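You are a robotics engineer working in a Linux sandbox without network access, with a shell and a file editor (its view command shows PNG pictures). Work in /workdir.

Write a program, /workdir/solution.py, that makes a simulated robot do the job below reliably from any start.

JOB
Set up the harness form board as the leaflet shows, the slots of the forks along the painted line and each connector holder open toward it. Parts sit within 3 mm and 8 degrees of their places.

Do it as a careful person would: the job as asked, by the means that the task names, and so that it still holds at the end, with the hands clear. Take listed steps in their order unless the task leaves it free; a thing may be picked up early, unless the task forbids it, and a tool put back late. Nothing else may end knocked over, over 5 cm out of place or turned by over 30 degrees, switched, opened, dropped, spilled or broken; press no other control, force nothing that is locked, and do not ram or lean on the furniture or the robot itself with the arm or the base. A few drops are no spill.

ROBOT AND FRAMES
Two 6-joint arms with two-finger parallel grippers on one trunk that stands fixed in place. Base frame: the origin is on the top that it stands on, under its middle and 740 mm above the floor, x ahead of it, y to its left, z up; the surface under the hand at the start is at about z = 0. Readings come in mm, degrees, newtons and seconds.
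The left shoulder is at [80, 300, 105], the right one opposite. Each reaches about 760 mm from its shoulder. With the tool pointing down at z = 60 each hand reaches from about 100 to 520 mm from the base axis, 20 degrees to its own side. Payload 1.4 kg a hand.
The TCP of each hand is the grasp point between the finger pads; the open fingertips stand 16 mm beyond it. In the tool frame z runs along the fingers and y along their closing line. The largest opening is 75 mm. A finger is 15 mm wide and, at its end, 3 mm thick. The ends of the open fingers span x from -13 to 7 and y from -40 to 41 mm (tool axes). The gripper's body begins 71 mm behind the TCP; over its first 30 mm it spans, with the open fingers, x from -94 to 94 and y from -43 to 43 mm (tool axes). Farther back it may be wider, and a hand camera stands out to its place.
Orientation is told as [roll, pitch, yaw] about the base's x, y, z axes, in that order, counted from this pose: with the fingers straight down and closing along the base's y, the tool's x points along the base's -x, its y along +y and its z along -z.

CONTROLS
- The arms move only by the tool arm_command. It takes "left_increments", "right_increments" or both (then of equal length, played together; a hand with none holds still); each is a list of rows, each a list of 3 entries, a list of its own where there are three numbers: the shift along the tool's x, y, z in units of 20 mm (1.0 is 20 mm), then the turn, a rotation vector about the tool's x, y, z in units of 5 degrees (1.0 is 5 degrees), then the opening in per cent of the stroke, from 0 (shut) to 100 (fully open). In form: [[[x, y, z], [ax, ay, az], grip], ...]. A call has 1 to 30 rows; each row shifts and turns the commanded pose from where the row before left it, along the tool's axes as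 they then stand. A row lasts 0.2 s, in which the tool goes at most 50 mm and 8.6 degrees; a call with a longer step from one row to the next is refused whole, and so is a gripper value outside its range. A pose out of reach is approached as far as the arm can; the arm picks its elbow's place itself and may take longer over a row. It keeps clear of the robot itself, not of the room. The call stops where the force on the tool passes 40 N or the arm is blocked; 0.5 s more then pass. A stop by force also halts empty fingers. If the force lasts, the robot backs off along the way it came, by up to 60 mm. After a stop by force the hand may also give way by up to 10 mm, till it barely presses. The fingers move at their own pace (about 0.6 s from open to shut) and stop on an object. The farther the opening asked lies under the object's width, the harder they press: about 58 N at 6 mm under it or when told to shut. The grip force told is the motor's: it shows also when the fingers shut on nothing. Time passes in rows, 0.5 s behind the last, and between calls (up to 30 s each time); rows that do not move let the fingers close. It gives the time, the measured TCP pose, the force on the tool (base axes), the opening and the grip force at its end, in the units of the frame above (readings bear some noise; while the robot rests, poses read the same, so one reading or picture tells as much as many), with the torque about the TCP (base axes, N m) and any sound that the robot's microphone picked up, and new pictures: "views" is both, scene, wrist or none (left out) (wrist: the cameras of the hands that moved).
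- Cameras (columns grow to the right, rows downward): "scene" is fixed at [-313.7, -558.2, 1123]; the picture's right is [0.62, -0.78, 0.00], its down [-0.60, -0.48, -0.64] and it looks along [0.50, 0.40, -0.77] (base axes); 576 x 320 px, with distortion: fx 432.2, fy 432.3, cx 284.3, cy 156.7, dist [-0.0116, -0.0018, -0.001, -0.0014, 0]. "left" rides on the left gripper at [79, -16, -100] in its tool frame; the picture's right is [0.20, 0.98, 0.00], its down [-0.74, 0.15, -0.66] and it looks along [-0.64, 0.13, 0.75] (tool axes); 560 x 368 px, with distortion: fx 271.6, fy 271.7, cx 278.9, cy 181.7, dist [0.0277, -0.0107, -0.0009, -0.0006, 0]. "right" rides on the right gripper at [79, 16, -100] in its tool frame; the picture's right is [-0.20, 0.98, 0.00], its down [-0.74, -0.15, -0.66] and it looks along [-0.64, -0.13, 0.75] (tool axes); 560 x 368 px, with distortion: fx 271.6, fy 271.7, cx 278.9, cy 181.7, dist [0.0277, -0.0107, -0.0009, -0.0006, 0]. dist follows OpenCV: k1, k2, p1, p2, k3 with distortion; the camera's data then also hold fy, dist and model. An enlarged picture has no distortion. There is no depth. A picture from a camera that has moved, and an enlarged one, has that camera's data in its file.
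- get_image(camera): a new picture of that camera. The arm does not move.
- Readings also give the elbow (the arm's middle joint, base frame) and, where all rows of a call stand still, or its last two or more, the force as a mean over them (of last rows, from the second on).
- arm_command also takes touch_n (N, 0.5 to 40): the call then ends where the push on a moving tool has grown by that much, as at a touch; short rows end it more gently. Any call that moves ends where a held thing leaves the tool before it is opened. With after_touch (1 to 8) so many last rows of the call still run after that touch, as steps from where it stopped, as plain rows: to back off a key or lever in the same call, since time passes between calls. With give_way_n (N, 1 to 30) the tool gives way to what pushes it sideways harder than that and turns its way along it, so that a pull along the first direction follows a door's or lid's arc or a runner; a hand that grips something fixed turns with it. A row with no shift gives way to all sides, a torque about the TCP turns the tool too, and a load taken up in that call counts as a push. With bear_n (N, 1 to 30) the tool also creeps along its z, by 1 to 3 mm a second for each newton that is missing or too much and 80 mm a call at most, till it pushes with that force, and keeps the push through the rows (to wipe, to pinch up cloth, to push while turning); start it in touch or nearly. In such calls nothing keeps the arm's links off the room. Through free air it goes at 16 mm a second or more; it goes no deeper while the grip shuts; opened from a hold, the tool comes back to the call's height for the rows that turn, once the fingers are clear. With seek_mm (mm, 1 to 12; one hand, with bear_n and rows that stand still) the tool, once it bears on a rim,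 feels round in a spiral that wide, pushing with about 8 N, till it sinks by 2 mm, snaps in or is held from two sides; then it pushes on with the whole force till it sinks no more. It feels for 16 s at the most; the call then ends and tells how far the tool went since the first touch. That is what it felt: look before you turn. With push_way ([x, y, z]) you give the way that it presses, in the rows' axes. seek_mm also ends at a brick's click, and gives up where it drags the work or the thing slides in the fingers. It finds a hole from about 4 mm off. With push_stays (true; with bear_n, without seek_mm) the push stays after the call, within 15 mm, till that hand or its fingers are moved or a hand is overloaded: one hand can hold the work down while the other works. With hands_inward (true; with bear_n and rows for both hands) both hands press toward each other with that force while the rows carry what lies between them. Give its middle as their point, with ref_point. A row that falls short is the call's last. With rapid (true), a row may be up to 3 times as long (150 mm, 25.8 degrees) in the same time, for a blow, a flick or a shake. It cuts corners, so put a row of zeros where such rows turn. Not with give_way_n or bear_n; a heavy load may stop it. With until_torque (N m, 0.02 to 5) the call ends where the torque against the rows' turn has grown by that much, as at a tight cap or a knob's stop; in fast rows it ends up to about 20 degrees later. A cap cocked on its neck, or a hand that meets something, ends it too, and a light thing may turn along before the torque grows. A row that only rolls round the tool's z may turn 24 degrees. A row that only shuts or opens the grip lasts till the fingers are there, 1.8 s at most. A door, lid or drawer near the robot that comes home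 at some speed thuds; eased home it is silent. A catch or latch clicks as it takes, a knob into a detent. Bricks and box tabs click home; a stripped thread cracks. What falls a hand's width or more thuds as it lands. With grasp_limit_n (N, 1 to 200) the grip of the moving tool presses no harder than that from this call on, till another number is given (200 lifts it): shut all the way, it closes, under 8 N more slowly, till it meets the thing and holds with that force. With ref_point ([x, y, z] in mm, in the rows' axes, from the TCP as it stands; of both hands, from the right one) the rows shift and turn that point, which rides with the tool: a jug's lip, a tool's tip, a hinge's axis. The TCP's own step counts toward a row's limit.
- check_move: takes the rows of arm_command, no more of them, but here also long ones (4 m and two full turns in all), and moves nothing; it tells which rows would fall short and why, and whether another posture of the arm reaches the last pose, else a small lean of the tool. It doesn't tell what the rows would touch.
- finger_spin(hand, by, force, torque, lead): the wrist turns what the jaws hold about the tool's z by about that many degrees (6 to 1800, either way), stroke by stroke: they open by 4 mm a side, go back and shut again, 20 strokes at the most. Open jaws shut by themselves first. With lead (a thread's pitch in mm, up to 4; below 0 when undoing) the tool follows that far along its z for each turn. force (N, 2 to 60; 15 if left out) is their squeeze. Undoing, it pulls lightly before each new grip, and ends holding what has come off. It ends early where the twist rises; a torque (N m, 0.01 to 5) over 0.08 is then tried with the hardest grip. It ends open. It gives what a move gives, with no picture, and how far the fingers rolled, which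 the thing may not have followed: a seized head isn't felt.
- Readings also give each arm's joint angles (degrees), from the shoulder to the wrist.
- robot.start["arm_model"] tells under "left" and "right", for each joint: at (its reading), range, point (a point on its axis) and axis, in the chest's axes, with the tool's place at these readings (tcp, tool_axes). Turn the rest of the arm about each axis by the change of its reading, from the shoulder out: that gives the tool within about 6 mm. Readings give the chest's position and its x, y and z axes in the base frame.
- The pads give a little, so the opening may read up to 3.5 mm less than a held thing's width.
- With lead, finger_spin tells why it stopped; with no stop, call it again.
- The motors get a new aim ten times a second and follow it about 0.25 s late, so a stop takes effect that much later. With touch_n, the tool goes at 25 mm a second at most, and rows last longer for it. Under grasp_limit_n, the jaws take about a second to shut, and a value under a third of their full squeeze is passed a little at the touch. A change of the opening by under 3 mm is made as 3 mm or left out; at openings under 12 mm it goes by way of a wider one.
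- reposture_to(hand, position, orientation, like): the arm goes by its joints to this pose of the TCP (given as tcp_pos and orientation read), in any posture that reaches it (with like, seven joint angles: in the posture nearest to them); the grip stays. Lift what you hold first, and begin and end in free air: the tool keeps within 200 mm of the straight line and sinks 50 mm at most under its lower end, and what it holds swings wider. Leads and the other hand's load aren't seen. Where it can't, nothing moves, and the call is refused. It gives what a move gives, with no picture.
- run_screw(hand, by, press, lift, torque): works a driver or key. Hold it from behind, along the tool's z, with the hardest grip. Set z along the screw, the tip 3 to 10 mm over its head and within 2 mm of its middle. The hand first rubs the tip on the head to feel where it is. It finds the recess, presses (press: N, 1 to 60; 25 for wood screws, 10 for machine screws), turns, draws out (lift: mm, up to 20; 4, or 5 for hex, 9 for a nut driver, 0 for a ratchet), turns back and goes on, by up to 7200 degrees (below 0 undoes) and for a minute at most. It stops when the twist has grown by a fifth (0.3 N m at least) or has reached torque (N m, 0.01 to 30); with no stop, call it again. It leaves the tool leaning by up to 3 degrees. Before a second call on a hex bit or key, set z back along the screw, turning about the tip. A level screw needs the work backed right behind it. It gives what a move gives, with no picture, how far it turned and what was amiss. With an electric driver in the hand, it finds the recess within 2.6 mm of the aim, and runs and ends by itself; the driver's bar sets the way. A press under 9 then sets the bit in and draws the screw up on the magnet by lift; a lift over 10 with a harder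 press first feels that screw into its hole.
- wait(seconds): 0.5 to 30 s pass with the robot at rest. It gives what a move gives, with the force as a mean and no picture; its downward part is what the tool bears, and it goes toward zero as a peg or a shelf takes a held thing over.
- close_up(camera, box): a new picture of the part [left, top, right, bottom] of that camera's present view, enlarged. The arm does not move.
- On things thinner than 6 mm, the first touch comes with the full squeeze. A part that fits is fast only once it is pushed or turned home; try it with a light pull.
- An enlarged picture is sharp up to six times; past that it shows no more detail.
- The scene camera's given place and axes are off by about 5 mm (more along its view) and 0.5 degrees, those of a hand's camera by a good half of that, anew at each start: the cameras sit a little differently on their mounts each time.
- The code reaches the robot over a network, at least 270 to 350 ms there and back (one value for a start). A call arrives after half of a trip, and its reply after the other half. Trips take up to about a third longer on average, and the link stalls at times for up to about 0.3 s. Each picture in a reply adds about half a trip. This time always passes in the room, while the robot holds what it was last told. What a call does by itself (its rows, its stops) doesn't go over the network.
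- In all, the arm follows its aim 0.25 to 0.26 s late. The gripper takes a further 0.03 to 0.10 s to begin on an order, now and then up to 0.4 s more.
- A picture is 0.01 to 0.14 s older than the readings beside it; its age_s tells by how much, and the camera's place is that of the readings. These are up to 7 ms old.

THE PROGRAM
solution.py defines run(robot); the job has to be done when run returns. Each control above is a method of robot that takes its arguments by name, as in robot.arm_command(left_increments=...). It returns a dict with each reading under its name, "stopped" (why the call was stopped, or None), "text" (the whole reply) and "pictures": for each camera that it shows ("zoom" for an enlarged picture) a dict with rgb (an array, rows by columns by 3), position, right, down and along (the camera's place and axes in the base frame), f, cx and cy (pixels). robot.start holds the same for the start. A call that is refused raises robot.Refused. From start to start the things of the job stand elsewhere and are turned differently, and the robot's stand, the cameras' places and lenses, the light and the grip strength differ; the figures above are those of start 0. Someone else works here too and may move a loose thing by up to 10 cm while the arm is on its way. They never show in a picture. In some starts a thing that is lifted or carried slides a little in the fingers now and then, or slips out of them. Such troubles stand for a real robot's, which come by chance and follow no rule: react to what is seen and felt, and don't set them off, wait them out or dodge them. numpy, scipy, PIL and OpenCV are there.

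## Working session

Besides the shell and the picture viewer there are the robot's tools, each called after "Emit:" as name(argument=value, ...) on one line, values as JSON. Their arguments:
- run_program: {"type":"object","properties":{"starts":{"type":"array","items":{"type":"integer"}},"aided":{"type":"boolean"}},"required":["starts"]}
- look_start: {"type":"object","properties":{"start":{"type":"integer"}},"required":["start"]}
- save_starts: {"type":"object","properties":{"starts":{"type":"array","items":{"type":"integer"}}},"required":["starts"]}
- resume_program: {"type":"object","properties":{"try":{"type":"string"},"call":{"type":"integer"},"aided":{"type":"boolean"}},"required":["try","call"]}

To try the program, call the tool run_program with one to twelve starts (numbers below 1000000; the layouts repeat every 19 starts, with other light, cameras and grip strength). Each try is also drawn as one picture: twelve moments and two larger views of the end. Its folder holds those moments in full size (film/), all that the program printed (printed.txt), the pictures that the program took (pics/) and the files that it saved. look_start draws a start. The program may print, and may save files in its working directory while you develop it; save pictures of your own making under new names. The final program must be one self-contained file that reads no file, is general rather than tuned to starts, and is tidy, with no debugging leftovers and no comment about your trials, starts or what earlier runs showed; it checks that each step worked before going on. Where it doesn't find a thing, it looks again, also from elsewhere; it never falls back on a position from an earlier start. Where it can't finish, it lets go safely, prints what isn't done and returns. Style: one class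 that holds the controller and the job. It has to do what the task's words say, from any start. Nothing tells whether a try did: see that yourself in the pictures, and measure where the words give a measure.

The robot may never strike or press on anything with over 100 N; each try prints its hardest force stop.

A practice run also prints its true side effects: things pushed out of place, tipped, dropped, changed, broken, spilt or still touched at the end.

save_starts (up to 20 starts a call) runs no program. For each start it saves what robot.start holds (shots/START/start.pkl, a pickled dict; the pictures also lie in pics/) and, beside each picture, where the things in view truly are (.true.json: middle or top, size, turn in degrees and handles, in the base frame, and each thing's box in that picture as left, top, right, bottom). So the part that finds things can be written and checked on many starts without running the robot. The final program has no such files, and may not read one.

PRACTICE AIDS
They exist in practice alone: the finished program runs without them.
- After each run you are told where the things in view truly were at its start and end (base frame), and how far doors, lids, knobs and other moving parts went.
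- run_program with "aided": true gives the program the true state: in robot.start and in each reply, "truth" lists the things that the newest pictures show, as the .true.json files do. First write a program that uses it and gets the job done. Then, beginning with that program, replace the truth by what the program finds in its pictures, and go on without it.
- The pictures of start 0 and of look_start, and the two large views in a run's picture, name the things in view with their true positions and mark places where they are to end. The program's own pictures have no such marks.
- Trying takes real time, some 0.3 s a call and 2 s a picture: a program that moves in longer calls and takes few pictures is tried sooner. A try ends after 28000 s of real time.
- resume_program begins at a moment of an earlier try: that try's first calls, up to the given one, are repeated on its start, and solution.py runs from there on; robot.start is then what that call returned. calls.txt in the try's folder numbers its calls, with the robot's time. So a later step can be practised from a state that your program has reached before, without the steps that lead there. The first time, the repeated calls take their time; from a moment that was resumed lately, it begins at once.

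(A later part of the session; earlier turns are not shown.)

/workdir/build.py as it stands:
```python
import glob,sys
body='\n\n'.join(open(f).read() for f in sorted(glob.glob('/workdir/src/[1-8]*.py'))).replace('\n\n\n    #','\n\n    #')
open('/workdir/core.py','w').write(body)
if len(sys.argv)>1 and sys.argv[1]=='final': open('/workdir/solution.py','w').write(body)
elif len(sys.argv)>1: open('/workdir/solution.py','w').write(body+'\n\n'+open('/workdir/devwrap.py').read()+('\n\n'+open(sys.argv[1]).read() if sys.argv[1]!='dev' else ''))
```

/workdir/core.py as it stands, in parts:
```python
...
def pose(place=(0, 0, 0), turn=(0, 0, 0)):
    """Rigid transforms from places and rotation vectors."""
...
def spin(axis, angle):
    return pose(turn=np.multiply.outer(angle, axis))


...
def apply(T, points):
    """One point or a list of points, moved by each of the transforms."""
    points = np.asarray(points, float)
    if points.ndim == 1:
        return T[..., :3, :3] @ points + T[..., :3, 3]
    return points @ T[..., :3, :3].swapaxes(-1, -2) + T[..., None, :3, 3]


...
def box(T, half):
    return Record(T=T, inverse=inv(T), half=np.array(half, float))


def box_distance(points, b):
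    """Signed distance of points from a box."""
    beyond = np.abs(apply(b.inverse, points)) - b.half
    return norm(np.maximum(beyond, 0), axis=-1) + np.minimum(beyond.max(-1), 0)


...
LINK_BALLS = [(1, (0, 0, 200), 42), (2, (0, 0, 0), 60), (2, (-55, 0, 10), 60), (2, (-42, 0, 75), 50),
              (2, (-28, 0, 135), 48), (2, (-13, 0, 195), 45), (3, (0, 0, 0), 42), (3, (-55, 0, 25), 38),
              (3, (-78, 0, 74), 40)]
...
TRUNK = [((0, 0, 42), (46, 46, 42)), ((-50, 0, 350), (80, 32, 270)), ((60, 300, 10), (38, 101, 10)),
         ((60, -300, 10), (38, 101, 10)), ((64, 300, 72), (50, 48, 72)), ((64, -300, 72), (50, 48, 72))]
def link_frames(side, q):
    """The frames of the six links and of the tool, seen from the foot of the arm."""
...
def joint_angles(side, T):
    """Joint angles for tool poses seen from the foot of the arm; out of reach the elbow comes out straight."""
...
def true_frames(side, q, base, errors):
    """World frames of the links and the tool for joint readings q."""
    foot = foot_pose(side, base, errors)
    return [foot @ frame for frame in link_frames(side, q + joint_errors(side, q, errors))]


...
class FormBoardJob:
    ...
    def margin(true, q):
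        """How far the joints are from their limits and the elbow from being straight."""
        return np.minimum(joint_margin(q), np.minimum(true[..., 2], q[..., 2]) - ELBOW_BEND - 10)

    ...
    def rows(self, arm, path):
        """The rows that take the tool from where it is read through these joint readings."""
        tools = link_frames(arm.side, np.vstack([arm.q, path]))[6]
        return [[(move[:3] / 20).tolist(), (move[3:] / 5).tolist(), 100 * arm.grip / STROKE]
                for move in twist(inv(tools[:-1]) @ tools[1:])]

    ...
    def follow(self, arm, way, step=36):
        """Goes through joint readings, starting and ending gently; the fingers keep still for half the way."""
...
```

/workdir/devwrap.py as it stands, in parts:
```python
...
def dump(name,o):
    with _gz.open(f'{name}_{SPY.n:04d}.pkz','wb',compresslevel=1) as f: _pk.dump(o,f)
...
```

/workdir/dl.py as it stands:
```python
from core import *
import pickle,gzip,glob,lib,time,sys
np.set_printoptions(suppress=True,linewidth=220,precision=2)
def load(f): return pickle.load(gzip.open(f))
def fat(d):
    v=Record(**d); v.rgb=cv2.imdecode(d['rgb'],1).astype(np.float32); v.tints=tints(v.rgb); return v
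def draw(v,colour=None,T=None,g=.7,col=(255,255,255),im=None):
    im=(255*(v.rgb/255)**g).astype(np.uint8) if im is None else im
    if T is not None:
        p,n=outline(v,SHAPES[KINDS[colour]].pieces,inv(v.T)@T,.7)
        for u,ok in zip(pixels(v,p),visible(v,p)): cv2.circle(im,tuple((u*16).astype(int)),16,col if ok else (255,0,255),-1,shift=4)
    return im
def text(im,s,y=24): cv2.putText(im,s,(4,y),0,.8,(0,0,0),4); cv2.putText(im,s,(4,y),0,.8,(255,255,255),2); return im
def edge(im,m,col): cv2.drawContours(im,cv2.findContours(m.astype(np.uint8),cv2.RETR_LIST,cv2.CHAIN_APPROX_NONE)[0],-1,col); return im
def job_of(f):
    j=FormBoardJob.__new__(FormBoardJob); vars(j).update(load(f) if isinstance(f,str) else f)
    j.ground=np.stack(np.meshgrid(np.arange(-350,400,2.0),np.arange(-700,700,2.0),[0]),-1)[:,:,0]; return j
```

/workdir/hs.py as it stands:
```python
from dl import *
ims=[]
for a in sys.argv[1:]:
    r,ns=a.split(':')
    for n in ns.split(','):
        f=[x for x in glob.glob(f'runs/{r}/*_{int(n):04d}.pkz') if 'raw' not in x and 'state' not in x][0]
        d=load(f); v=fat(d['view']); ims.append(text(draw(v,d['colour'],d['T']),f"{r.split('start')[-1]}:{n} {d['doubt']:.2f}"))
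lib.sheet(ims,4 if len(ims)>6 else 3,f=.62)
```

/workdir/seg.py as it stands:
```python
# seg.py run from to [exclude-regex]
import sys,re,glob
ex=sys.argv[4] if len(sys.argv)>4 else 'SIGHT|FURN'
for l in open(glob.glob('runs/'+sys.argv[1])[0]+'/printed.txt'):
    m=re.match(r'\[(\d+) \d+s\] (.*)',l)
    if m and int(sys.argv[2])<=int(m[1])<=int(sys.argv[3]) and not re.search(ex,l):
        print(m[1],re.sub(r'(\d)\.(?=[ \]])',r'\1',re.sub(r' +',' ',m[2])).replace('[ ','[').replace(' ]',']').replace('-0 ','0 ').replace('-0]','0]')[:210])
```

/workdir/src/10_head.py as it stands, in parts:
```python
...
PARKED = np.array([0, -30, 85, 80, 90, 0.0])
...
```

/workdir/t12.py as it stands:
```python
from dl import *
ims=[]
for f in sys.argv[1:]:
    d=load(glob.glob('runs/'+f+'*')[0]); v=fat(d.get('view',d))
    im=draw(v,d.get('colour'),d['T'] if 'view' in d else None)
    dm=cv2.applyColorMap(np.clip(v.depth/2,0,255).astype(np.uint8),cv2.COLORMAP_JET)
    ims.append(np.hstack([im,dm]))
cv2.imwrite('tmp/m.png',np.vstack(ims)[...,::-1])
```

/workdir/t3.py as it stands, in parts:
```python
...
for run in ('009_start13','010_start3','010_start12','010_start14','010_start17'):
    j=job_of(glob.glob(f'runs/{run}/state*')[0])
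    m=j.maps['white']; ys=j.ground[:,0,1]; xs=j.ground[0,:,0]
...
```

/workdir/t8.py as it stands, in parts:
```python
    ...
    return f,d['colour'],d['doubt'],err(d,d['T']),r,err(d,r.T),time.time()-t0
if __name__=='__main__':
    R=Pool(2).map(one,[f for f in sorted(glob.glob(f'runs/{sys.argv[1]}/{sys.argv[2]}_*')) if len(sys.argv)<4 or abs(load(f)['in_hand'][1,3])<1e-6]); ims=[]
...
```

```bash
cd /workdir && python seg.py 021_start124 0 530 '^(?!.*(HELD|PRESS \(7|TAKE))' | cut -c1-200 | tail -48; python hs.py 021_start124:104,115,124,137 
```

```text
168 HELD green change [0.1 0 0 0 0 0] doubt 0.58 lead 0.22 [0.01 0.58 0.29] 1.5s green at [69.8 -156.7 55.5] tilt 0.4 yaw 89.5 | err [1.9 -4.3 -2.5] dtilt -0.6 dyaw 0.5
174 PRESS (7,) {'rows': 10} -> 16.3 moved [-1.42 0.59 -5.89] [0.1 0.3 0.1] F [0.6 -0.7 9.3]
179 HELD green change [0.1 -0.1 0 0 -0.1 0] doubt 0.69 lead 0.11 [0.01 0.48 0.33] 1.2s green at [72.2 -155.9 37.4] tilt 0.2 yaw 91.1 | err [1.2 -4.2 -4.6] dtilt -0.8 dyaw 0.1
184 HELD green change [0 0 0 0 0 0] doubt 0.59 lead 0.21 [0.01 0.56 0.28] 1.0s green at [70.3 -156.5 55.6] tilt 0.4 yaw 89.4 | err [1.2 -6 -2.4] dtilt -0.6 dyaw 0.4
188 PRESS (7,) {'rows': 10} -> 16.1 moved [0.32 -0.11 -5.22] [-0.2 -0.2 0.1] F [-4.6 0.1 7.9]
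193 HELD green change [0.1 -0.1 0 -0.1 -0.1 0] doubt 0.67 lead 0.13 [0.01 0.5 0.32] 1.3s green at [71.3 -154 37.5] tilt 0.5 yaw 90.5 | err [2.2 -4.5 -4.5] dtilt -0.5 dyaw 0.5
217 TAKE None ['right']
222 HELD green change [-0.5 0 -0.1 -0.1 0.2 0] doubt 0.14 lead 0.25 [0 0.96 0.24] 0.4s green at [-4.5 -156.4 56.8] tilt 0.8 yaw -179.9 | err [1 -0.1 0.8] dtilt -0.2 dyaw 0.1
227 PRESS (7,) {'rows': 10} -> 5.1 moved [1.1 -0.69 -14.44] [0.3 -1.6 -0.1] F [-3.8 -7 7]
229 HELD green change [-0.2 -0.1 -0.1 -0.1 0.3 0] doubt 0.13 lead 0.25 [0 0.97 0.23] 0.2s green at [0 -156 27.9] tilt 2.1 yaw 180.0 | err [1.5 -0.4 0.9] dtilt 0.1 dyaw -0.0
248 TAKE None ['left']
252 HELD green change [0.2 -0.1 1.5 0.1 -0.1 0.1] doubt 0.20 lead 0.25 [0 0.97 0.39] 0.1s green at [67.6 -155.2 60.1] tilt 0.1 yaw 90.3 | err [1.8 -0.9 0.1] dtilt 0.1 dyaw 0.3
255 PRESS (7,) {'rows': 10} -> 4.8 moved [0.48 0.79 -17.82] [-0.1 -0.1 0] F [-0.4 -1 9.4]
257 HELD green change [-0.3 -0.1 -0.2 0 0.1 0] doubt 0.29 lead 0.25 [0 0.89 0.44] 0.2s green at [71.1 -155.7 26] tilt 0.2 yaw 90.1 | err [2.4 -0.2 -1] dtilt 0.2 dyaw 0.1
273 TAKE None ['left']
277 HELD red change [-0.1 0 1.2 0.1 0.1 0] doubt 0.23 lead 0.25 [0 0.97 0.47] 0.2s red at [0 156.9 59.8] tilt 0.0 yaw -90.1 | err [0.6 -0.2 0.8] dtilt 0.0 dyaw -0.1
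282 PRESS (7,) {'rows': 10} -> 5.5 moved [-0.82 0.14 -16.67] [-0.1 0 0.1] F [1.7 1.4 9.7]
284 HELD red change [-0.1 0 0 0.1 0.1 0] doubt 0.29 lead 0.25 [0 0.96 0.62] 0.1s red at [-0.2 156.1 27.2] tilt 0.1 yaw -89.9 | err [0.4 -1 0.2] dtilt 0.1 dyaw 0.1
300 TAKE None ['left']
304 HELD yellow change [-0.4 0.3 1 0.5 0.5 -1.6] doubt 0.21 lead 0.25 [0 0.91 0.26] 0.3s yellow at [-71.7 78.2 66.6] tilt 0.3 yaw -1.8 | err [0.6 -0.7 -0.4] dtilt 0.3 dyaw -1.8
308 PRESS (7,) {'rows': 10} -> 4.8 moved [0.2 1.44 -16.86] [0.2 -0.2 0.2] F [0.9 -1.4 1.9]
310 HELD yellow change [0 0.2 0.4 1 0.2 -0.2] doubt 0.18 lead 0.25 [0 0.99 0.35] 0.2s yellow at [-69.7 78.1 35.7] tilt 1.1 yaw 0.0 | err [0.6 -0.6 -0.3] dtilt 1.1 dyaw -2.0
326 TAKE None ['left']
330 HELD yellow change [-1.2 -0.4 0.4 -0.2 0.8 1.8] doubt 0.25 lead 0.25 [0 0.9 0.32] 0.1s yellow at [0.7 -77.4 67.4] tilt 0.6 yaw -177.8 | err [0.8 0.1 -0.6] dtilt 0.6 dyaw 2.2
333 PRESS (7,) {'rows': 10} -> 3.8 moved [1.12 0.46 -19.66] [0.2 0.2 -0.2] F [0 -0.3 8.5]
335 HELD yellow change [-0.4 -0.2 0.1 -0.4 0.6 0.6] doubt 0.26 lead 0.25 [0 0.92 0.4] 0.1s yellow at [0.3 -78.2 35.1] tilt 0.7 yaw -179.7 | err [1.4 0.3 -0.9] dtilt 0.7 dyaw 2.3
355 TAKE None ['left']
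359 HELD yellow change [-1.5 -0.2 -0.1 -0.1 0.7 -2.8] doubt 0.35 lead 0.25 [0 0.78 0.27] 0.1s yellow at [66.6 -77.8 64.4] tilt 1.4 yaw -2.5 | err [1.6 0.2 -0.6] dtilt 0.4 dyaw -0.5
363 PRESS (7,) {'rows': 10} -> 3.6 moved [0.84 0.3 -18.49] [-0.1 -0.1 0.1] F [-3.8 0.2 1.5]
365 HELD yellow change [-0.2 -0.1 0.1 -0.2 -0.2 -0.3] doubt 0.29 lead 0.25 [0 0.86 0.36] 0.1s yellow at [70.4 -77.7 35] tilt 0.4 yaw 0.2 | err [1.2 -0.3 -1] dtilt -0.6 dyaw -0.8
381 TAKE None ['left']
385 HELD blue change [-0.1 0 0.8 -0.1 0.2 0] doubt 0.24 lead 0.25 [0 0.96 0.47] 0.0s blue at [-2.7 0.4 67.9] tilt 0.3 yaw 89.9 | err [0.8 -0.5 -0.1] dtilt 0.3 dyaw -0.1
388 PRESS (7,) {'rows': 10} -> 4.1 moved [0.08 0.96 -18.94] [-0.2 0.1 0.3] F [-2.5 -1.2 10.7]
390 HELD blue change [0 -0.1 0.3 -0.1 -0.4 0] doubt 0.29 lead 0.25 [0.01 0.97 0.59] 0.0s blue at [0.3 0 35.6] tilt 0.3 yaw 90.4 | err [0.9 -0.7 -0.4] dtilt 0.3 dyaw 0.4
406 TAKE None ['left']
410 HELD blue change [-0.4 0.2 1.6 0.1 0.2 0.1] doubt 0.36 lead 0.25 [0 0.85 0.44] 0.0s blue at [-71 0.4 68.4] tilt 0.2 yaw -89.8 | err [0.7 -0.3 0.4] dtilt 0.2 dyaw 1.2
413 PRESS (7,) {'rows': 10} -> 9.5 moved [0.33 0.01 -12.71] [0 -0.1 0.2] F [1 0.9 2.3]
416 HELD blue change [0 0.1 0.1 0.1 0.2 0] doubt 0.37 lead 0.25 [0 0.85 0.53] 0.1s blue at [-69.8 -0.1 35.7] tilt 0.5 yaw -89.9 | err [1 -0.7 -0.3] dtilt 0.5 dyaw 1.1
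432 TAKE None ['left']
436 HELD blue change [1.3 0.2 1.8 0.2 -0.1 0] doubt 0.33 lead 0.25 [0.01 0.93 0.52] 0.0s blue at [0.1 75.7 70.5] tilt 1.1 yaw -90.2 | err [0.4 -0.2 -0.5] dtilt 0.1 dyaw 0.8
439 PRESS (7,) {'rows': 10} -> 4.5 moved [0.32 1.51 -18.07] [-0.1 0 0.2] F [0.9 -1.9 7.3]
441 HELD blue change [0.1 0 0.1 0 0.1 0] doubt 0.49 lead 0.25 [0 0.81 0.72] 0.3s blue at [0.5 77.8 35.7] tilt 0.2 yaw -89.8 | err [0.6 -1 -0.3] dtilt 0.2 dyaw 1.2
459 TAKE None ['right']
463 HELD blue change [0.6 -0.1 0.8 0 -0.3 0.1] doubt 0.27 lead 0.25 [0 0.97 0.57] 0.1s blue at [-22.2 -400.3 42.5] tilt 90.6 yaw 143.2 up [1 0 -0.01] | err [2.4 0.3 -0.5] dtilt 0.6
483 TAKE None ['right']
487 HELD blue change [2.4 0.2 -0.2 0.3 -0.9 -0.3] doubt 0.30 lead 0.25 [0 0.91 0.47] 0.1s blue at [-70.5 -81.8 66.1] tilt 1.3 yaw -89.9 | err [2.9 -1.4 1.1] dtilt 1.3 dyaw 0.1
494 PRESS (7,) {'rows': 10} -> 4.8 moved [-0.62 -0.78 -18.51] [0.2 0.2 0.1] F [-0.1 -1.9 8.9]
496 HELD blue change [0 -0.1 0 0 0 0] doubt 4.58 lead -3.78 [1 0.82 1] 0.2s blue at [-70.5 -78.5 35.3] tilt 0.3 yaw -90.1 | err [0.7 -1 -0.7] dtilt -0.7 dyaw -0.1
```

View /workdir/tmp/m.png

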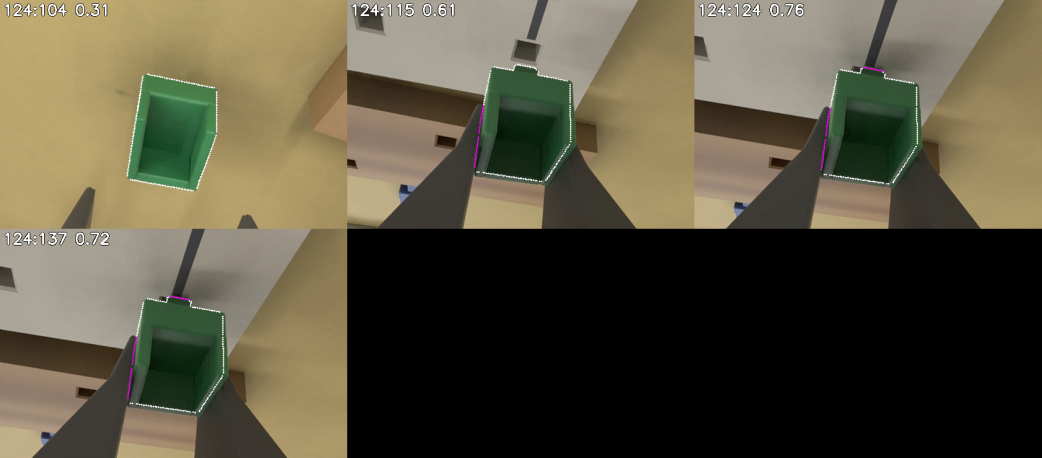

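```bash
cd /workdir && sed -n 100,104p runs/021_start123/calls.txt | cut -c1-300; cat > t14.py <<'E'
from dl import *
def report(j,arm,q,op):
    for name,errs in (('read',np.zeros((5,6))),('true',arm.errors)):
        fr=true_frames(arm.side,q,np.zeros(3),errs)
        c=np.vstack([apply(fr[6],arm.balls[:,:3]+op/2*arm.balls[:,4:]*Y)]+[apply(fr[l],[c]) for l,c,r in LINK_BALLS]); r=np.r_[arm.balls[:,3],[b[2] for b in LINK_BALLS]]
        D=np.array([box_distance(c,box(pose(m),h))-r for m,h in TRUNK])
        o=np.argsort(D,axis=None)[:4]
        print(name,q.round(),'tcp',fr[6][:3,3].round(),[(f'box{i//len(r)} ball{i%len(r)}',c[i%len(r)].round().tolist(),round(D.flat[i])) for i in o])
if __name__=='__main__':
  for run,n,side in (('021_start130',325,0),('021_start123',99,1),('021_start123',155,1)):
    j=job_of(sorted(glob.glob(f'runs/{run}/state*'))[-1]); d=load(f'runs/{run}/raw_{n:04d}.pkz'); print(run,j.base,j.arms[side].errors[0])
    report(j,j.arms[side],d['q'],40)
E
python t14.py
```

```text
100 162.1 s close_up
101 164.9 s arm_command
102 166.3 s arm_command
103 167.3 s arm_command
104 168.5 s arm_command
021_start130 [-337.38  -73.32   -4.04] [ 1.58 -0.14  0.23 -2.51  1.35  0.28]
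read [  9. -52. 156.  28.  54. -24.] tcp [243. 188.  86.] [('box4 ball58', [145.0, 286.0, 87.0], 9), ('box4 ball57', [146.0, 283.0, 76.0], 16), ('box4 ball59', [152.0, 279.0, 112.0], 16), ('box4 ball60', [180.0, 271.0, 137.0], 42)]
true [  9. -52. 156.  28.  54. -24.] tcp [247. 185.  91.] [('box4 ball58', [149.0, 284.0, 89.0], 13), ('box4 ball59', [155.0, 276.0, 113.0], 19), ('box4 ball57', [151.0, 281.0, 77.0], 21), ('box4 ball60', [182.0, 268.0, 140.0], 44)]
021_start123 [-311.27    4.37    3.37] [ 1.72 -0.25  0.39 -0.85 -1.62 -2.66]
read [ 32. -16. 127.  79.  91.   6.] tcp [ 152. -238.   98.] [('box5 ball26', [136.0, -222.0, 84.0], 36), ('box5 ball29', [137.0, -221.0, 90.0], 37), ('box5 ball32', [139.0, -219.0, 97.0], 39), ('box5 ball2', [156.0, -261.0, 85.0], 40)]
true [ 32. -16. 127.  79.  91.   6.] tcp [ 148. -233.   95.] [('box5 ball26', [132.0, -218.0, 82.0], 37), ('box5 ball29', [133.0, -217.0, 88.0], 38), ('box5 ball2', [154.0, -255.0, 82.0], 38), ('box5 ball32', [134.0, -215.0, 95.0], 39)]
021_start123 [-311.27    4.37    3.37] [ 1.72 -0.25  0.39 -0.85 -1.62 -2.66]
read [ 78. -19. 133.  81. 103. -37.] tcp [ 141. -229.   97.] [('box5 ball32', [122.0, -243.0, 97.0], 10), ('box5 ball35', [120.0, -240.0, 105.0], 10), ('box5 ball29', [124.0, -245.0, 91.0], 10), ('box5 ball38', [116.0, -237.0, 113.0], 11)]
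true [ 78. -19. 133.  81. 103. -37.] tcp [ 135. -225.   93.] [('box5 ball26', [121.0, -243.0, 81.0], 9), ('box5 ball29', [119.0, -241.0, 87.0], 10), ('box5 ball32', [117.0, -239.0, 93.0], 10), ('box5 ball35', [115.0, -237.0, 100.0], 12)]
```

View /workdir/runs/021_start130/film.png

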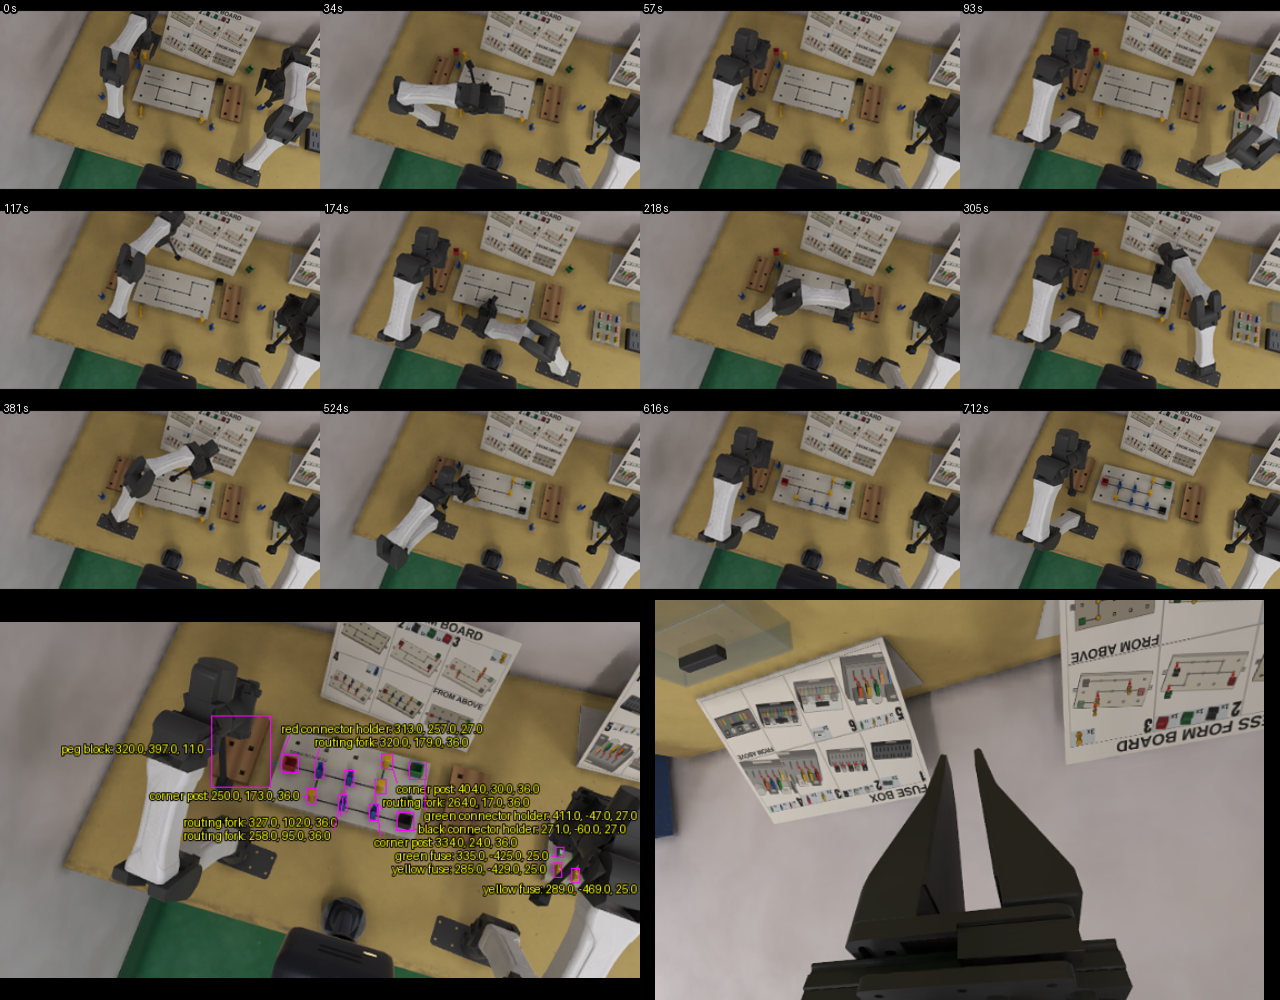

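```bash
cd /workdir && cat > x5.py <<'E'
LIMIT=3000
import re as _re
def own_room(arm,q,op):
    fr=true_frames(arm.side,q,np.zeros(3),np.zeros((5,6)))
    c=np.concatenate([apply(fr[6],arm.balls[:,:3]+op/2*arm.balls[:,4:]*Y)]+[apply(fr[l],[c]) for l,c,r in LINK_BALLS],1); r=np.r_[arm.balls[:,3],[b[2] for b in LINK_BALLS]]
    return np.min([box_distance(c,box(pose(m),h))-r for m,h in TRUNK],axis=(0,2)),(c[...,2]-r).min(1)
def main(job):
    for arm in job.arms: job.follow(arm,[PARKED])
    R=np.random.default_rng(1); out=[]
    for k in range(700):
        arm=job.arms[k%2]; op=(13,50,50)[k%3]; arm.grip=op
        while True:
            n=400
            place=R.uniform((20,-120,10),(260,450,130),(n,3))*(1,arm.side,1)
            T=pose(place)@spin(Z,R.uniform(0,360,n))@spin(Y,180-R.uniform(0,55,n))@spin(Z,R.uniform(0,360,n))
            q=joint_angles(arm.side,pose((-60,-300*arm.side,0))@T)
            room,h=own_room(arm,q,op); ok=(job.margin(q,q)>3)&(room<-3)&(room>-15)&(h>0)
            if not ok.any(): continue
            g=q[ok][0]; s=g+R.normal(size=(300,6))*(10,10,10,10,10,10)
            room,h=own_room(arm,s,op); ok=(job.margin(s,s)>3)&(room>45)&(h>0)
            if not ok.any(): continue
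            s=s[ok][np.argmin(norm(s[ok]-g,axis=1))]
            if own_room(arm,np.linspace(arm.q,s,20),op)[0].min()>40: break
        path=np.vstack([np.linspace(arm.q,s,9)[1:],np.linspace(s,g,23)[1:]])
        try: t=SPY._r.check_move(**{arm.name+'_increments':job.rows(arm,path)})['text']
        except SPY.Refused as e: continue
        out.append((arm.side,op,path,t))
    dump('self',dict(out=out,balls=[a.balls for a in job.arms]))
E
python build.py x5.py
```

```text
(no output)
```

Emit:
run_program(starts=[0], aided=true)

```text
start 0: the program ran to its end; ended at 244 s after 702 calls; force stops 0; side effects: none; picture: runs/022_start0/film.png
truly, at the start (base frame, mm): routing fork middle [324.0, 457.0, 31.0], turned -38.0 degrees; routing fork middle [575.0, 318.0, 31.0], turned 122.0 degrees; routing fork middle [362.0, -346.0, 31.0], turned 161.0 degrees; routing fork middle [182.0, -157.0, 31.0], turned 178.0 degrees; corner post middle [486.0, 377.0, 31.0], turned 143.0 degrees; corner post middle [294.0, 254.0, 31.0], turned -144.0 degrees; corner post middle [553.0, -262.0, 31.0], turned -25.0 degrees; red connector holder middle [454.0, 234.0, 22.0], turned -72.0 degrees; green connector holder middle [111.0, 30.0, 22.0], turned -19.0 degrees; black connector holder middle [451.0, -361.0, 22.0], turned -101.0 degrees; peg block middle [349.0, 338.0, 11.0], turned -91.0 degrees; peg block middle [335.0, -252.0, 11.0], turned -91.0 degrees; orange fuse middle [319.0, -482.0, 25.0], turned -91.0 degrees; green fuse middle [269.0, -480.0, 25.0], turned -91.0 degrees; red fuse middle [318.0, -522.0, 25.0], turned -91.0 degrees; yellow fuse middle [219.0, -479.0, 25.0], turned -91.0 degrees
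truly, at the end (base frame, mm): routing fork middle [324.0, 457.0, 31.0], turned -38.0 degrees; routing fork middle [575.0, 318.0, 31.0], turned 122.0 degrees; routing fork middle [362.0, -346.0, 31.0], turned 161.0 degrees; corner post middle [486.0, 377.0, 31.0], turned 143.0 degrees; corner post middle [294.0, 254.0, 31.0], turned -144.0 degrees; corner post middle [553.0, -262.0, 31.0], turned -25.0 degrees; red connector holder middle [454.0, 234.0, 22.0], turned -72.0 degrees; green connector holder middle [111.0, 30.0, 22.0], turned -19.0 degrees; black connector holder middle [451.0, -361.0, 22.0], turned -101.0 degrees; peg block middle [335.0, -252.0, 11.0], turned -91.0 degrees; peg block middle [349.0, 338.0, 11.0], turned -91.0 degrees; green fuse middle [269.0, -480.0, 25.0], turned -91.0 degrees; yellow fuse middle [219.0, -479.0, 25.0], turned -91.0 degrees; orange fuse middle [319.0, -482.0, 25.0], turned -91.0 degrees; green fuse middle [268.0, -520.0, 25.0], turned -91.0 degrees; yellow fuse middle [218.0, -519.0, 25.0], turned -91.0 degrees







































































































































































































































































































































































































































































































































































































































































































































































































































































































































































































































































































































































































































































































































































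

















































































































































































































































































































































































































































































































































































































































































































































































































































































































































































































































































































































































calls 2 pics 0 sim 6s real 166s (robot 3s)
```

```bash
cd /workdir && cat > an6.py <<'E'
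from dl import *
import re,collections
D=load(glob.glob('runs/022_start0/self*')[0]); rows=[]; cnt=collections.Counter()
def group(i): return 'tip' if i<48 and i%24<12 else 'fback' if i<48 else 'plate' if i<54 else 'body' if i<57 else 'cam' if i<61 else 'link'
def dist(side,q,op):
    b=D['balls'][side<0]; fr=true_frames(side,q,np.zeros(3),np.zeros((5,6)))
    c=np.vstack([apply(fr[6],b[:,:3]+op/2*b[:,4:]*Y)]+[apply(fr[l],[c]) for l,c,r in LINK_BALLS]); r=np.r_[b[:,3],[x[2] for x in LINK_BALLS]]
    M=np.array([box_distance(c,box(pose(m),h))-r for m,h in TRUNK]); i=np.argmin(M); return i//len(r),i%len(r),M.flat[i],c[i%len(r)]*(1,side,1)
for side,op,path,t in D['out']:
    m=re.search(r"\(row (\d+): ([^;]*); short by ([\d.]+)",t)
    if not m: cnt['free']+=1; rows.append(('free',op,*dist(side,path[-1],op),side,path[-1])); continue
    k=int(m[1])
    if k<=9 or 'body' not in m[2]: cnt[m[2][:30]+str(k<=9)]+=1; continue
    p=link_frames(side,path)[6][:,:3,3]; step=norm(p[k-1]-p[k-2]); x=k-1-min(float(m[3])/step,3)
    q=np.array([np.interp(x,range(30),c) for c in path.T]); rows.append(('hit',op,*dist(side,q,op),side,q))
if __name__=='__main__':
    print(cnt)
    G=collections.defaultdict(list)
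    for kind,op,bx,ball,d,c,side,q in rows: G[kind,['mastfoot','mast','plate','plate','col','col'][bx],group(ball),op if ball<48 else 0].append(d)
    for k in sorted(G): print(k,len(G[k]),np.percentile(G[k],[0,10,50,90,100]).round())
E
python an6.py
```

```text
Counter({'free': 394, "the arm would meet the robot'sTrue": 2})
('free', 'col', 'body', 0) 9 [-15. -12.  -7.  -3.  -3.]
('free', 'col', 'cam', 0) 31 [-15. -13.  -7.  -4.  -3.]
('free', 'col', 'fback', 13) 7 [-7. -7. -6. -4. -4.]
('free', 'col', 'fback', 50) 70 [-15. -13.  -9.  -4.  -3.]
('free', 'col', 'link', 0) 3 [-7. -7. -6. -4. -3.]
('free', 'col', 'plate', 0) 9 [-11. -10.  -5.  -3.  -3.]
('free', 'col', 'tip', 13) 2 [-12. -12. -10.  -8.  -7.]
('free', 'col', 'tip', 50) 5 [-12.  -9.  -4.  -3.  -3.]
('free', 'mast', 'body', 0) 17 [-15. -14. -11.  -5.  -3.]
('free', 'mast', 'cam', 0) 50 [-15. -14.  -9.  -4.  -3.]
('free', 'mast', 'fback', 13) 2 [-12. -12. -10.  -9.  -9.]
('free', 'mast', 'fback', 50) 24 [-15. -15.  -8.  -4.  -3.]
('free', 'mast', 'link', 0) 88 [-15. -14.  -8.  -4.  -3.]
('free', 'mast', 'plate', 0) 21 [-14. -13. -10.  -5.  -4.]
('free', 'mast', 'tip', 50) 7 [-14. -13.  -9.  -6.  -5.]
('free', 'mastfoot', 'cam', 0) 3 [-11. -10.  -7.  -4.  -3.]
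('free', 'mastfoot', 'fback', 13) 9 [-14. -14. -11.  -3.  -3.]
('free', 'mastfoot', 'fback', 50) 23 [-14. -12.  -8.  -6.  -4.]
('free', 'mastfoot', 'link', 0) 2 [-4. -4. -4. -3. -3.]
('free', 'mastfoot', 'plate', 0) 1 [-6. -6. -6. -6. -6.]
('free', 'mastfoot', 'tip', 13) 3 [-12. -12.  -9.  -7.  -6.]
('free', 'mastfoot', 'tip', 50) 7 [-15. -13.  -9.  -3.  -3.]
('free', 'plate', 'tip', 50) 1 [-4. -4. -4. -4. -4.]
('hit', 'col', 'body', 0) 5 [-7. -6. -3.  0.  2.]
('hit', 'col', 'cam', 0) 116 [-12.  -7.   4.  30.  46.]
('hit', 'col', 'fback', 13) 12 [-5. -4.  6. 31. 37.]
('hit', 'col', 'fback', 50) 54 [-11.  -8.   5.  29.  37.]
('hit', 'col', 'plate', 0) 48 [-13.  -9.   2.  15.  31.]
('hit', 'col', 'tip', 13) 8 [-2. -1.  3. 21. 29.]
('hit', 'col', 'tip', 50) 13 [-9. -1. 18. 41. 48.]
('hit', 'mast', 'cam', 0) 4 [-26. -21.  -7.  -1.   0.]
('hit', 'mast', 'link', 0) 6 [-6. -6. -3. 16. 28.]
('hit', 'mast', 'plate', 0) 1 [-16. -16. -16. -16. -16.]
('hit', 'mast', 'tip', 13) 1 [-5. -5. -5. -5. -5.]
('hit', 'mast', 'tip', 50) 2 [-15. -14. -10.  -5.  -4.]
('hit', 'mastfoot', 'cam', 0) 3 [-8. -7. -6. -2. -1.]
('hit', 'mastfoot', 'fback', 50) 2 [-3. -3. -3. -3. -3.]
('hit', 'mastfoot', 'tip', 13) 1 [-8. -8. -8. -8. -8.]
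('hit', 'plate', 'cam', 0) 1 [10. 10. 10. 10. 10.]
('hit', 'plate', 'fback', 13) 2 [14. 15. 20. 25. 26.]
('hit', 'plate', 'tip', 13) 10 [-6. -4.  9. 16. 28.]
('hit', 'plate', 'tip', 50) 15 [-3.  1.  4. 17. 41.]
```

```bash
cd /workdir && cat > an7.py <<'E'
from an6 import *
for kind,op,bx,ball,d,c,side,q in sorted(rows,key=lambda r:-r[4]):
    if kind=='hit' and d>17: print(side,op,bx,group(ball),ball,round(d),(c-(60,300,0)).round(),q.round())
E
python an7.py | head -70
```

```text
-1 50 5 tip 2 48 [-68.  92.  80.] [-104.  -19.  130.   76.   95.   -2.]
1 13 4 cam 57 46 [ 12.  22. 206.] [-91. -26. 131.  78. 102.   4.]
1 50 4 tip 5 42 [97. 52. 94.] [-17. -31. 131.  75. 105.  -2.]
1 50 4 cam 57 41 [ -0. -11. 201.] [123. -37. 131.  76. 117.   3.]
-1 50 3 tip 24 41 [  0. 101.  63.] [-79.   4. 125.  81.  97. -32.]
1 13 4 cam 57 40 [ 31.  18. 200.] [ 22. -26. 134.  74. 136.   2.]
1 50 4 tip 26 40 [ 45. -89.  65.] [ 74.  -5. 128.  77.  91.  13.]
1 50 4 cam 57 38 [ 18.   6. 198.] [-115.  -43.  131.   76.   45.  -21.]
-1 50 5 cam 57 38 [ -0.  34. 198.] [-122.  -25.  132.   72.   81.   -3.]
1 50 4 cam 57 38 [ 21. -19. 198.] [ 28. -27. 131.  73.  97.  -1.]
-1 13 5 fback 44 37 [-63. -92. 151.] [115. -36. 131.  74.  89.  -3.]
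-1 50 5 fback 44 37 [-74. -83. 159.] [116. -42. 132.  73.  91.  -4.]
-1 50 5 fback 47 34 [ 83. -55. 183.] [ 61. -40. 130.  82. 135.   7.]
-1 50 5 cam 57 34 [  8.  12. 194.] [  2. -36. 134.  72.  95. -11.]
-1 50 5 cam 57 33 [ 28.  -1. 193.] [136. -51. 133.  76. 133.   4.]
-1 50 5 fback 44 33 [ 19.  89. 160.] [-85. -41. 130.  81. 103.   6.]
1 50 4 fback 44 33 [ 95. -60. 153.] [ 51. -34. 130.  78.  89.  -3.]
-1 50 5 cam 57 33 [ -6.  36. 193.] [-93. -25. 131.  72.  70. -18.]
-1 50 5 fback 44 33 [ 92. -38. 164.] [ 13. -46. 131.  76.  99.  -0.]
1 13 4 cam 57 32 [ -4.  -9. 192.] [ 91. -43. 132.  71.  75. -12.]
1 50 4 cam 57 32 [ 28.   9. 192.] [ 14. -30. 132.  72.  79. -19.]
-1 13 5 fback 47 32 [-50. -88. 166.] [123. -40. 133.  73. 100. -10.]
-1 13 5 plate 48 31 [100.   5. 146.] [-24. -26. 140.  76.  44. -10.]
1 13 4 cam 57 30 [ 29.  -6. 190.] [128. -51. 134.  72. 123.  -4.]
-1 13 5 cam 57 30 [ 29.  -0. 190.] [-99. -42. 136.  73.  84.   3.]
1 50 4 fback 20 29 [ 93.  47. 153.] [-58. -28. 131.  80.  75. -19.]
-1 50 5 fback 17 29 [ 77. -70. 160.] [ 70. -52. 132.  74.  98.   4.]
-1 13 5 tip 2 29 [-50.  78.  64.] [-115.    0.  127.   80.   91.   -2.]
-1 13 5 fback 44 29 [ 65. -85. 150.] [ 44. -35. 131.  75.  90.  -3.]
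1 13 2 tip 2 28 [ 45. 108.  48.] [-70. -18. 135.  74. 102.  55.]
1 50 1 link 69 28 [ -57. -200.  298.] [106. -35. 131.  73. 114.   9.]
1 13 4 cam 57 28 [ 21. -19. 188.] [ 65. -33. 133.  69.  83. -15.]
1 13 4 cam 57 27 [  9. -19. 187.] [ 49. -45. 129.  73.  43. -32.]
1 50 4 tip 2 27 [82. 29. 56.] [-20.  -5. 131.  77.  98.  -2.]
-1 13 3 fback 21 26 [  7. 132.  47.] [-102.  -22.  153.   54.   52.   63.]
1 50 4 fback 23 26 [ 95.  -2. 141.] [ -6. -32. 136.  73.  96. -22.]
1 50 4 fback 20 26 [ 90. -44. 154.] [  8. -41. 132.  78.  93.   5.]
-1 50 5 cam 57 26 [ 14.  36. 186.] [-87. -29. 132.  67.  89.  -3.]
1 50 4 tip 2 26 [-21.  76.  64.] [-88. -17. 135.  76.  99. -23.]
1 50 4 fback 38 26 [ 58.  78. 146.] [-44. -47. 130.  80.  81. -13.]
-1 50 5 cam 57 25 [ 29.   3. 185.] [ 43. -37. 134.  69.  87. -18.]
-1 50 5 fback 23 25 [ 54. -88. 104.] [ 42.   1. 136.  74.  67.  31.]
1 50 4 cam 57 24 [ 26.  -5. 184.] [-49. -41. 135.  68.  81.  -1.]
-1 50 5 tip 2 24 [-52.  73.  71.] [-96. -13. 133.  78.  99.  12.]
-1 13 5 cam 57 23 [ 23.  32. 183.] [ 39. -48. 137.  67. 112. -16.]
1 50 4 cam 57 23 [ 45.  26. 183.] [  1. -23. 134.  66. 120.  -6.]
1 50 4 cam 57 22 [ 51.  54. 182.] [-106.  -27.  137.   68.   84.   19.]
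1 50 4 cam 57 22 [-14. -27. 182.] [ 22. -49. 135.  70.  89.   6.]
1 50 4 fback 17 22 [ 81.  12. 151.] [-46. -47. 133.  80.  72. -28.]
-1 50 5 cam 57 22 [ 19.   2. 182.] [ 74. -51. 134.  67.  87. -17.]
1 50 4 fback 21 22 [ 76.  77. 100.] [-58. -17. 140.  75. 103. -67.]
1 50 4 fback 47 21 [ 82.  65. 160.] [-21. -42. 135.  72.  87.   3.]
-1 13 5 cam 57 21 [ 26.  25. 181.] [ 23. -41. 135.  69.  84. -25.]
-1 13 5 cam 57 21 [ 34.  28. 181.] [-12. -23. 130.  80.  50. -42.]
1 50 4 cam 57 21 [-49.  15. 181.] [-105.  -30.  137.   67.   99.  -22.]
1 13 4 plate 51 20 [ 51. -79. 161.] [ 64. -30. 137.  78.  96.  86.]
-1 13 5 plate 49 20 [ 44. -83. 133.] [ 78. -20. 141.  72.  91. -66.]
-1 50 5 cam 57 19 [ 40. -11. 179.] [ 26. -29. 133.  65.  83. -14.]
1 13 4 cam 58 19 [ -4. -89. 124.] [ 76. -20. 142.  42.  81.   1.]
1 50 4 cam 57 19 [ 64.  29. 177.] [  5.  -1. 133.  79.  65. -37.]
1 50 4 cam 57 18 [ 23.  35. 178.] [ 67. -59. 134.  77.  75. -30.]
-1 50 5 tip 2 18 [74. -4. 58.] [-23.  -7. 134.  79.  69.  -9.]
-1 50 5 plate 48 18 [ 59.  79. 153.] [-82. -31. 141.  76.  36. -12.]
-1 13 5 cam 57 18 [-23. -18. 178.] [101. -46. 134.  64.  96.   4.]
-1 50 5 fback 23 18 [ -1.  81. 138.] [-70. -34. 139.  74.  99.  33.]
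1 50 2 tip 24 18 [-0. 95. 39.] [-95.  16. 125.  81.  96.  73.]
-1 13 5 plate 49 17 [ 30. -80. 150.] [ 80. -37. 140.  74.  77. -84.]
-1 13 5 tip 2 17 [73. 20. 49.] [-30.  12. 129.  80.  78. -14.]
```

```bash
cd /workdir && cat > an7.py <<'E'
from an6 import *
def upper(side,q,op):
    b=D['balls'][side<0]; fr=link_frames(side,q)
    c=apply(inv(fr[1])@fr[6],b[:,:3]+op/2*b[:,4:]*Y)
    d=norm(c-np.outer(c[:,2].clip(0,264),Z),axis=1)-b[:,3]; i=np.argmin(d); return d[i],i,c[i]
G=collections.defaultdict(list)
for kind,op,bx,ball,d,c,side,q in rows:
    u,i,cu=upper(side,q,op)
    if kind=='free' or (u-35<d): G[kind,'upper',group(i),int(cu[2]//50)].append(u)
    if kind=='hit' and not u-35<d: G[kind,['mastfoot','mast','plate','plate','col','col'][bx],group(ball),op if ball<48 else 0].append(d)
for k in sorted(G):
    if min(G[k])<60: print(k,len(G[k]),np.percentile(G[k],[0,10,50,90,100]).round())
E
python an7.py | head -70
```

```text
('free', 'upper', 'body', -2) 1 [49. 49. 49. 49. 49.]
('free', 'upper', 'body', -1) 9 [41. 43. 45. 58. 74.]
('free', 'upper', 'cam', -1) 23 [ 38.  46.  62. 170. 224.]
('free', 'upper', 'cam', 0) 33 [ 41.  45.  55. 169. 194.]
('free', 'upper', 'cam', 1) 26 [ 26.  39. 120. 185. 204.]
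('free', 'upper', 'cam', 2) 32 [ 42.  61. 158. 215. 244.]
('free', 'upper', 'fback', -2) 1 [47. 47. 47. 47. 47.]
('free', 'upper', 'fback', -1) 92 [ 28.  36.  47. 122. 178.]
('free', 'upper', 'fback', 0) 12 [ 36.  37.  48. 161. 194.]
('free', 'upper', 'plate', -1) 17 [ 39.  43.  56. 164. 168.]
('free', 'upper', 'plate', 0) 10 [ 43.  52. 143. 189. 199.]
('free', 'upper', 'tip', -1) 3 [ 58.  63.  82. 116. 124.]
('hit', 'col', 'body', 0) 5 [-7. -6. -3.  0.  2.]
('hit', 'col', 'cam', 0) 72 [-12.  -8.  -1.   8.  22.]
('hit', 'col', 'fback', 13) 8 [-5. -4. -0.  9. 11.]
('hit', 'col', 'fback', 50) 32 [-11.  -9.  -2.  11.  25.]
('hit', 'col', 'plate', 0) 43 [-13. -10.  -0.  14.  20.]
('hit', 'col', 'tip', 13) 4 [-1.  0.  3.  4.  4.]
('hit', 'col', 'tip', 50) 5 [-9. -6. -1.  4.  5.]
('hit', 'mast', 'cam', 0) 4 [-26. -21.  -7.  -1.   0.]
('hit', 'mast', 'link', 0) 5 [-6. -6. -4.  2.  5.]
('hit', 'mast', 'plate', 0) 1 [-16. -16. -16. -16. -16.]
('hit', 'mast', 'tip', 13) 1 [-5. -5. -5. -5. -5.]
('hit', 'mast', 'tip', 50) 2 [-15. -14. -10.  -5.  -4.]
('hit', 'mastfoot', 'cam', 0) 3 [-8. -7. -6. -2. -1.]
('hit', 'mastfoot', 'fback', 50) 2 [-3. -3. -3. -3. -3.]
('hit', 'mastfoot', 'tip', 13) 1 [-8. -8. -8. -8. -8.]
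('hit', 'plate', 'cam', 0) 1 [10. 10. 10. 10. 10.]
('hit', 'plate', 'fback', 13) 2 [14. 15. 20. 25. 26.]
('hit', 'plate', 'tip', 13) 10 [-6. -4.  9. 16. 28.]
('hit', 'plate', 'tip', 50) 14 [-3.  1.  4. 17. 41.]
('hit', 'upper', 'cam', -1) 1 [50. 50. 50. 50. 50.]
('hit', 'upper', 'cam', 0) 6 [42. 43. 45. 47. 48.]
('hit', 'upper', 'cam', 1) 68 [27. 29. 35. 42. 61.]
('hit', 'upper', 'cam', 2) 11 [24. 27. 32. 36. 39.]
('hit', 'upper', 'fback', -1) 3 [37. 39. 45. 51. 53.]
```

```bash
cd /workdir && python t12.py 021_start123/raw_011[23] 021_start123/id_0113
```

```text
(no output)
```

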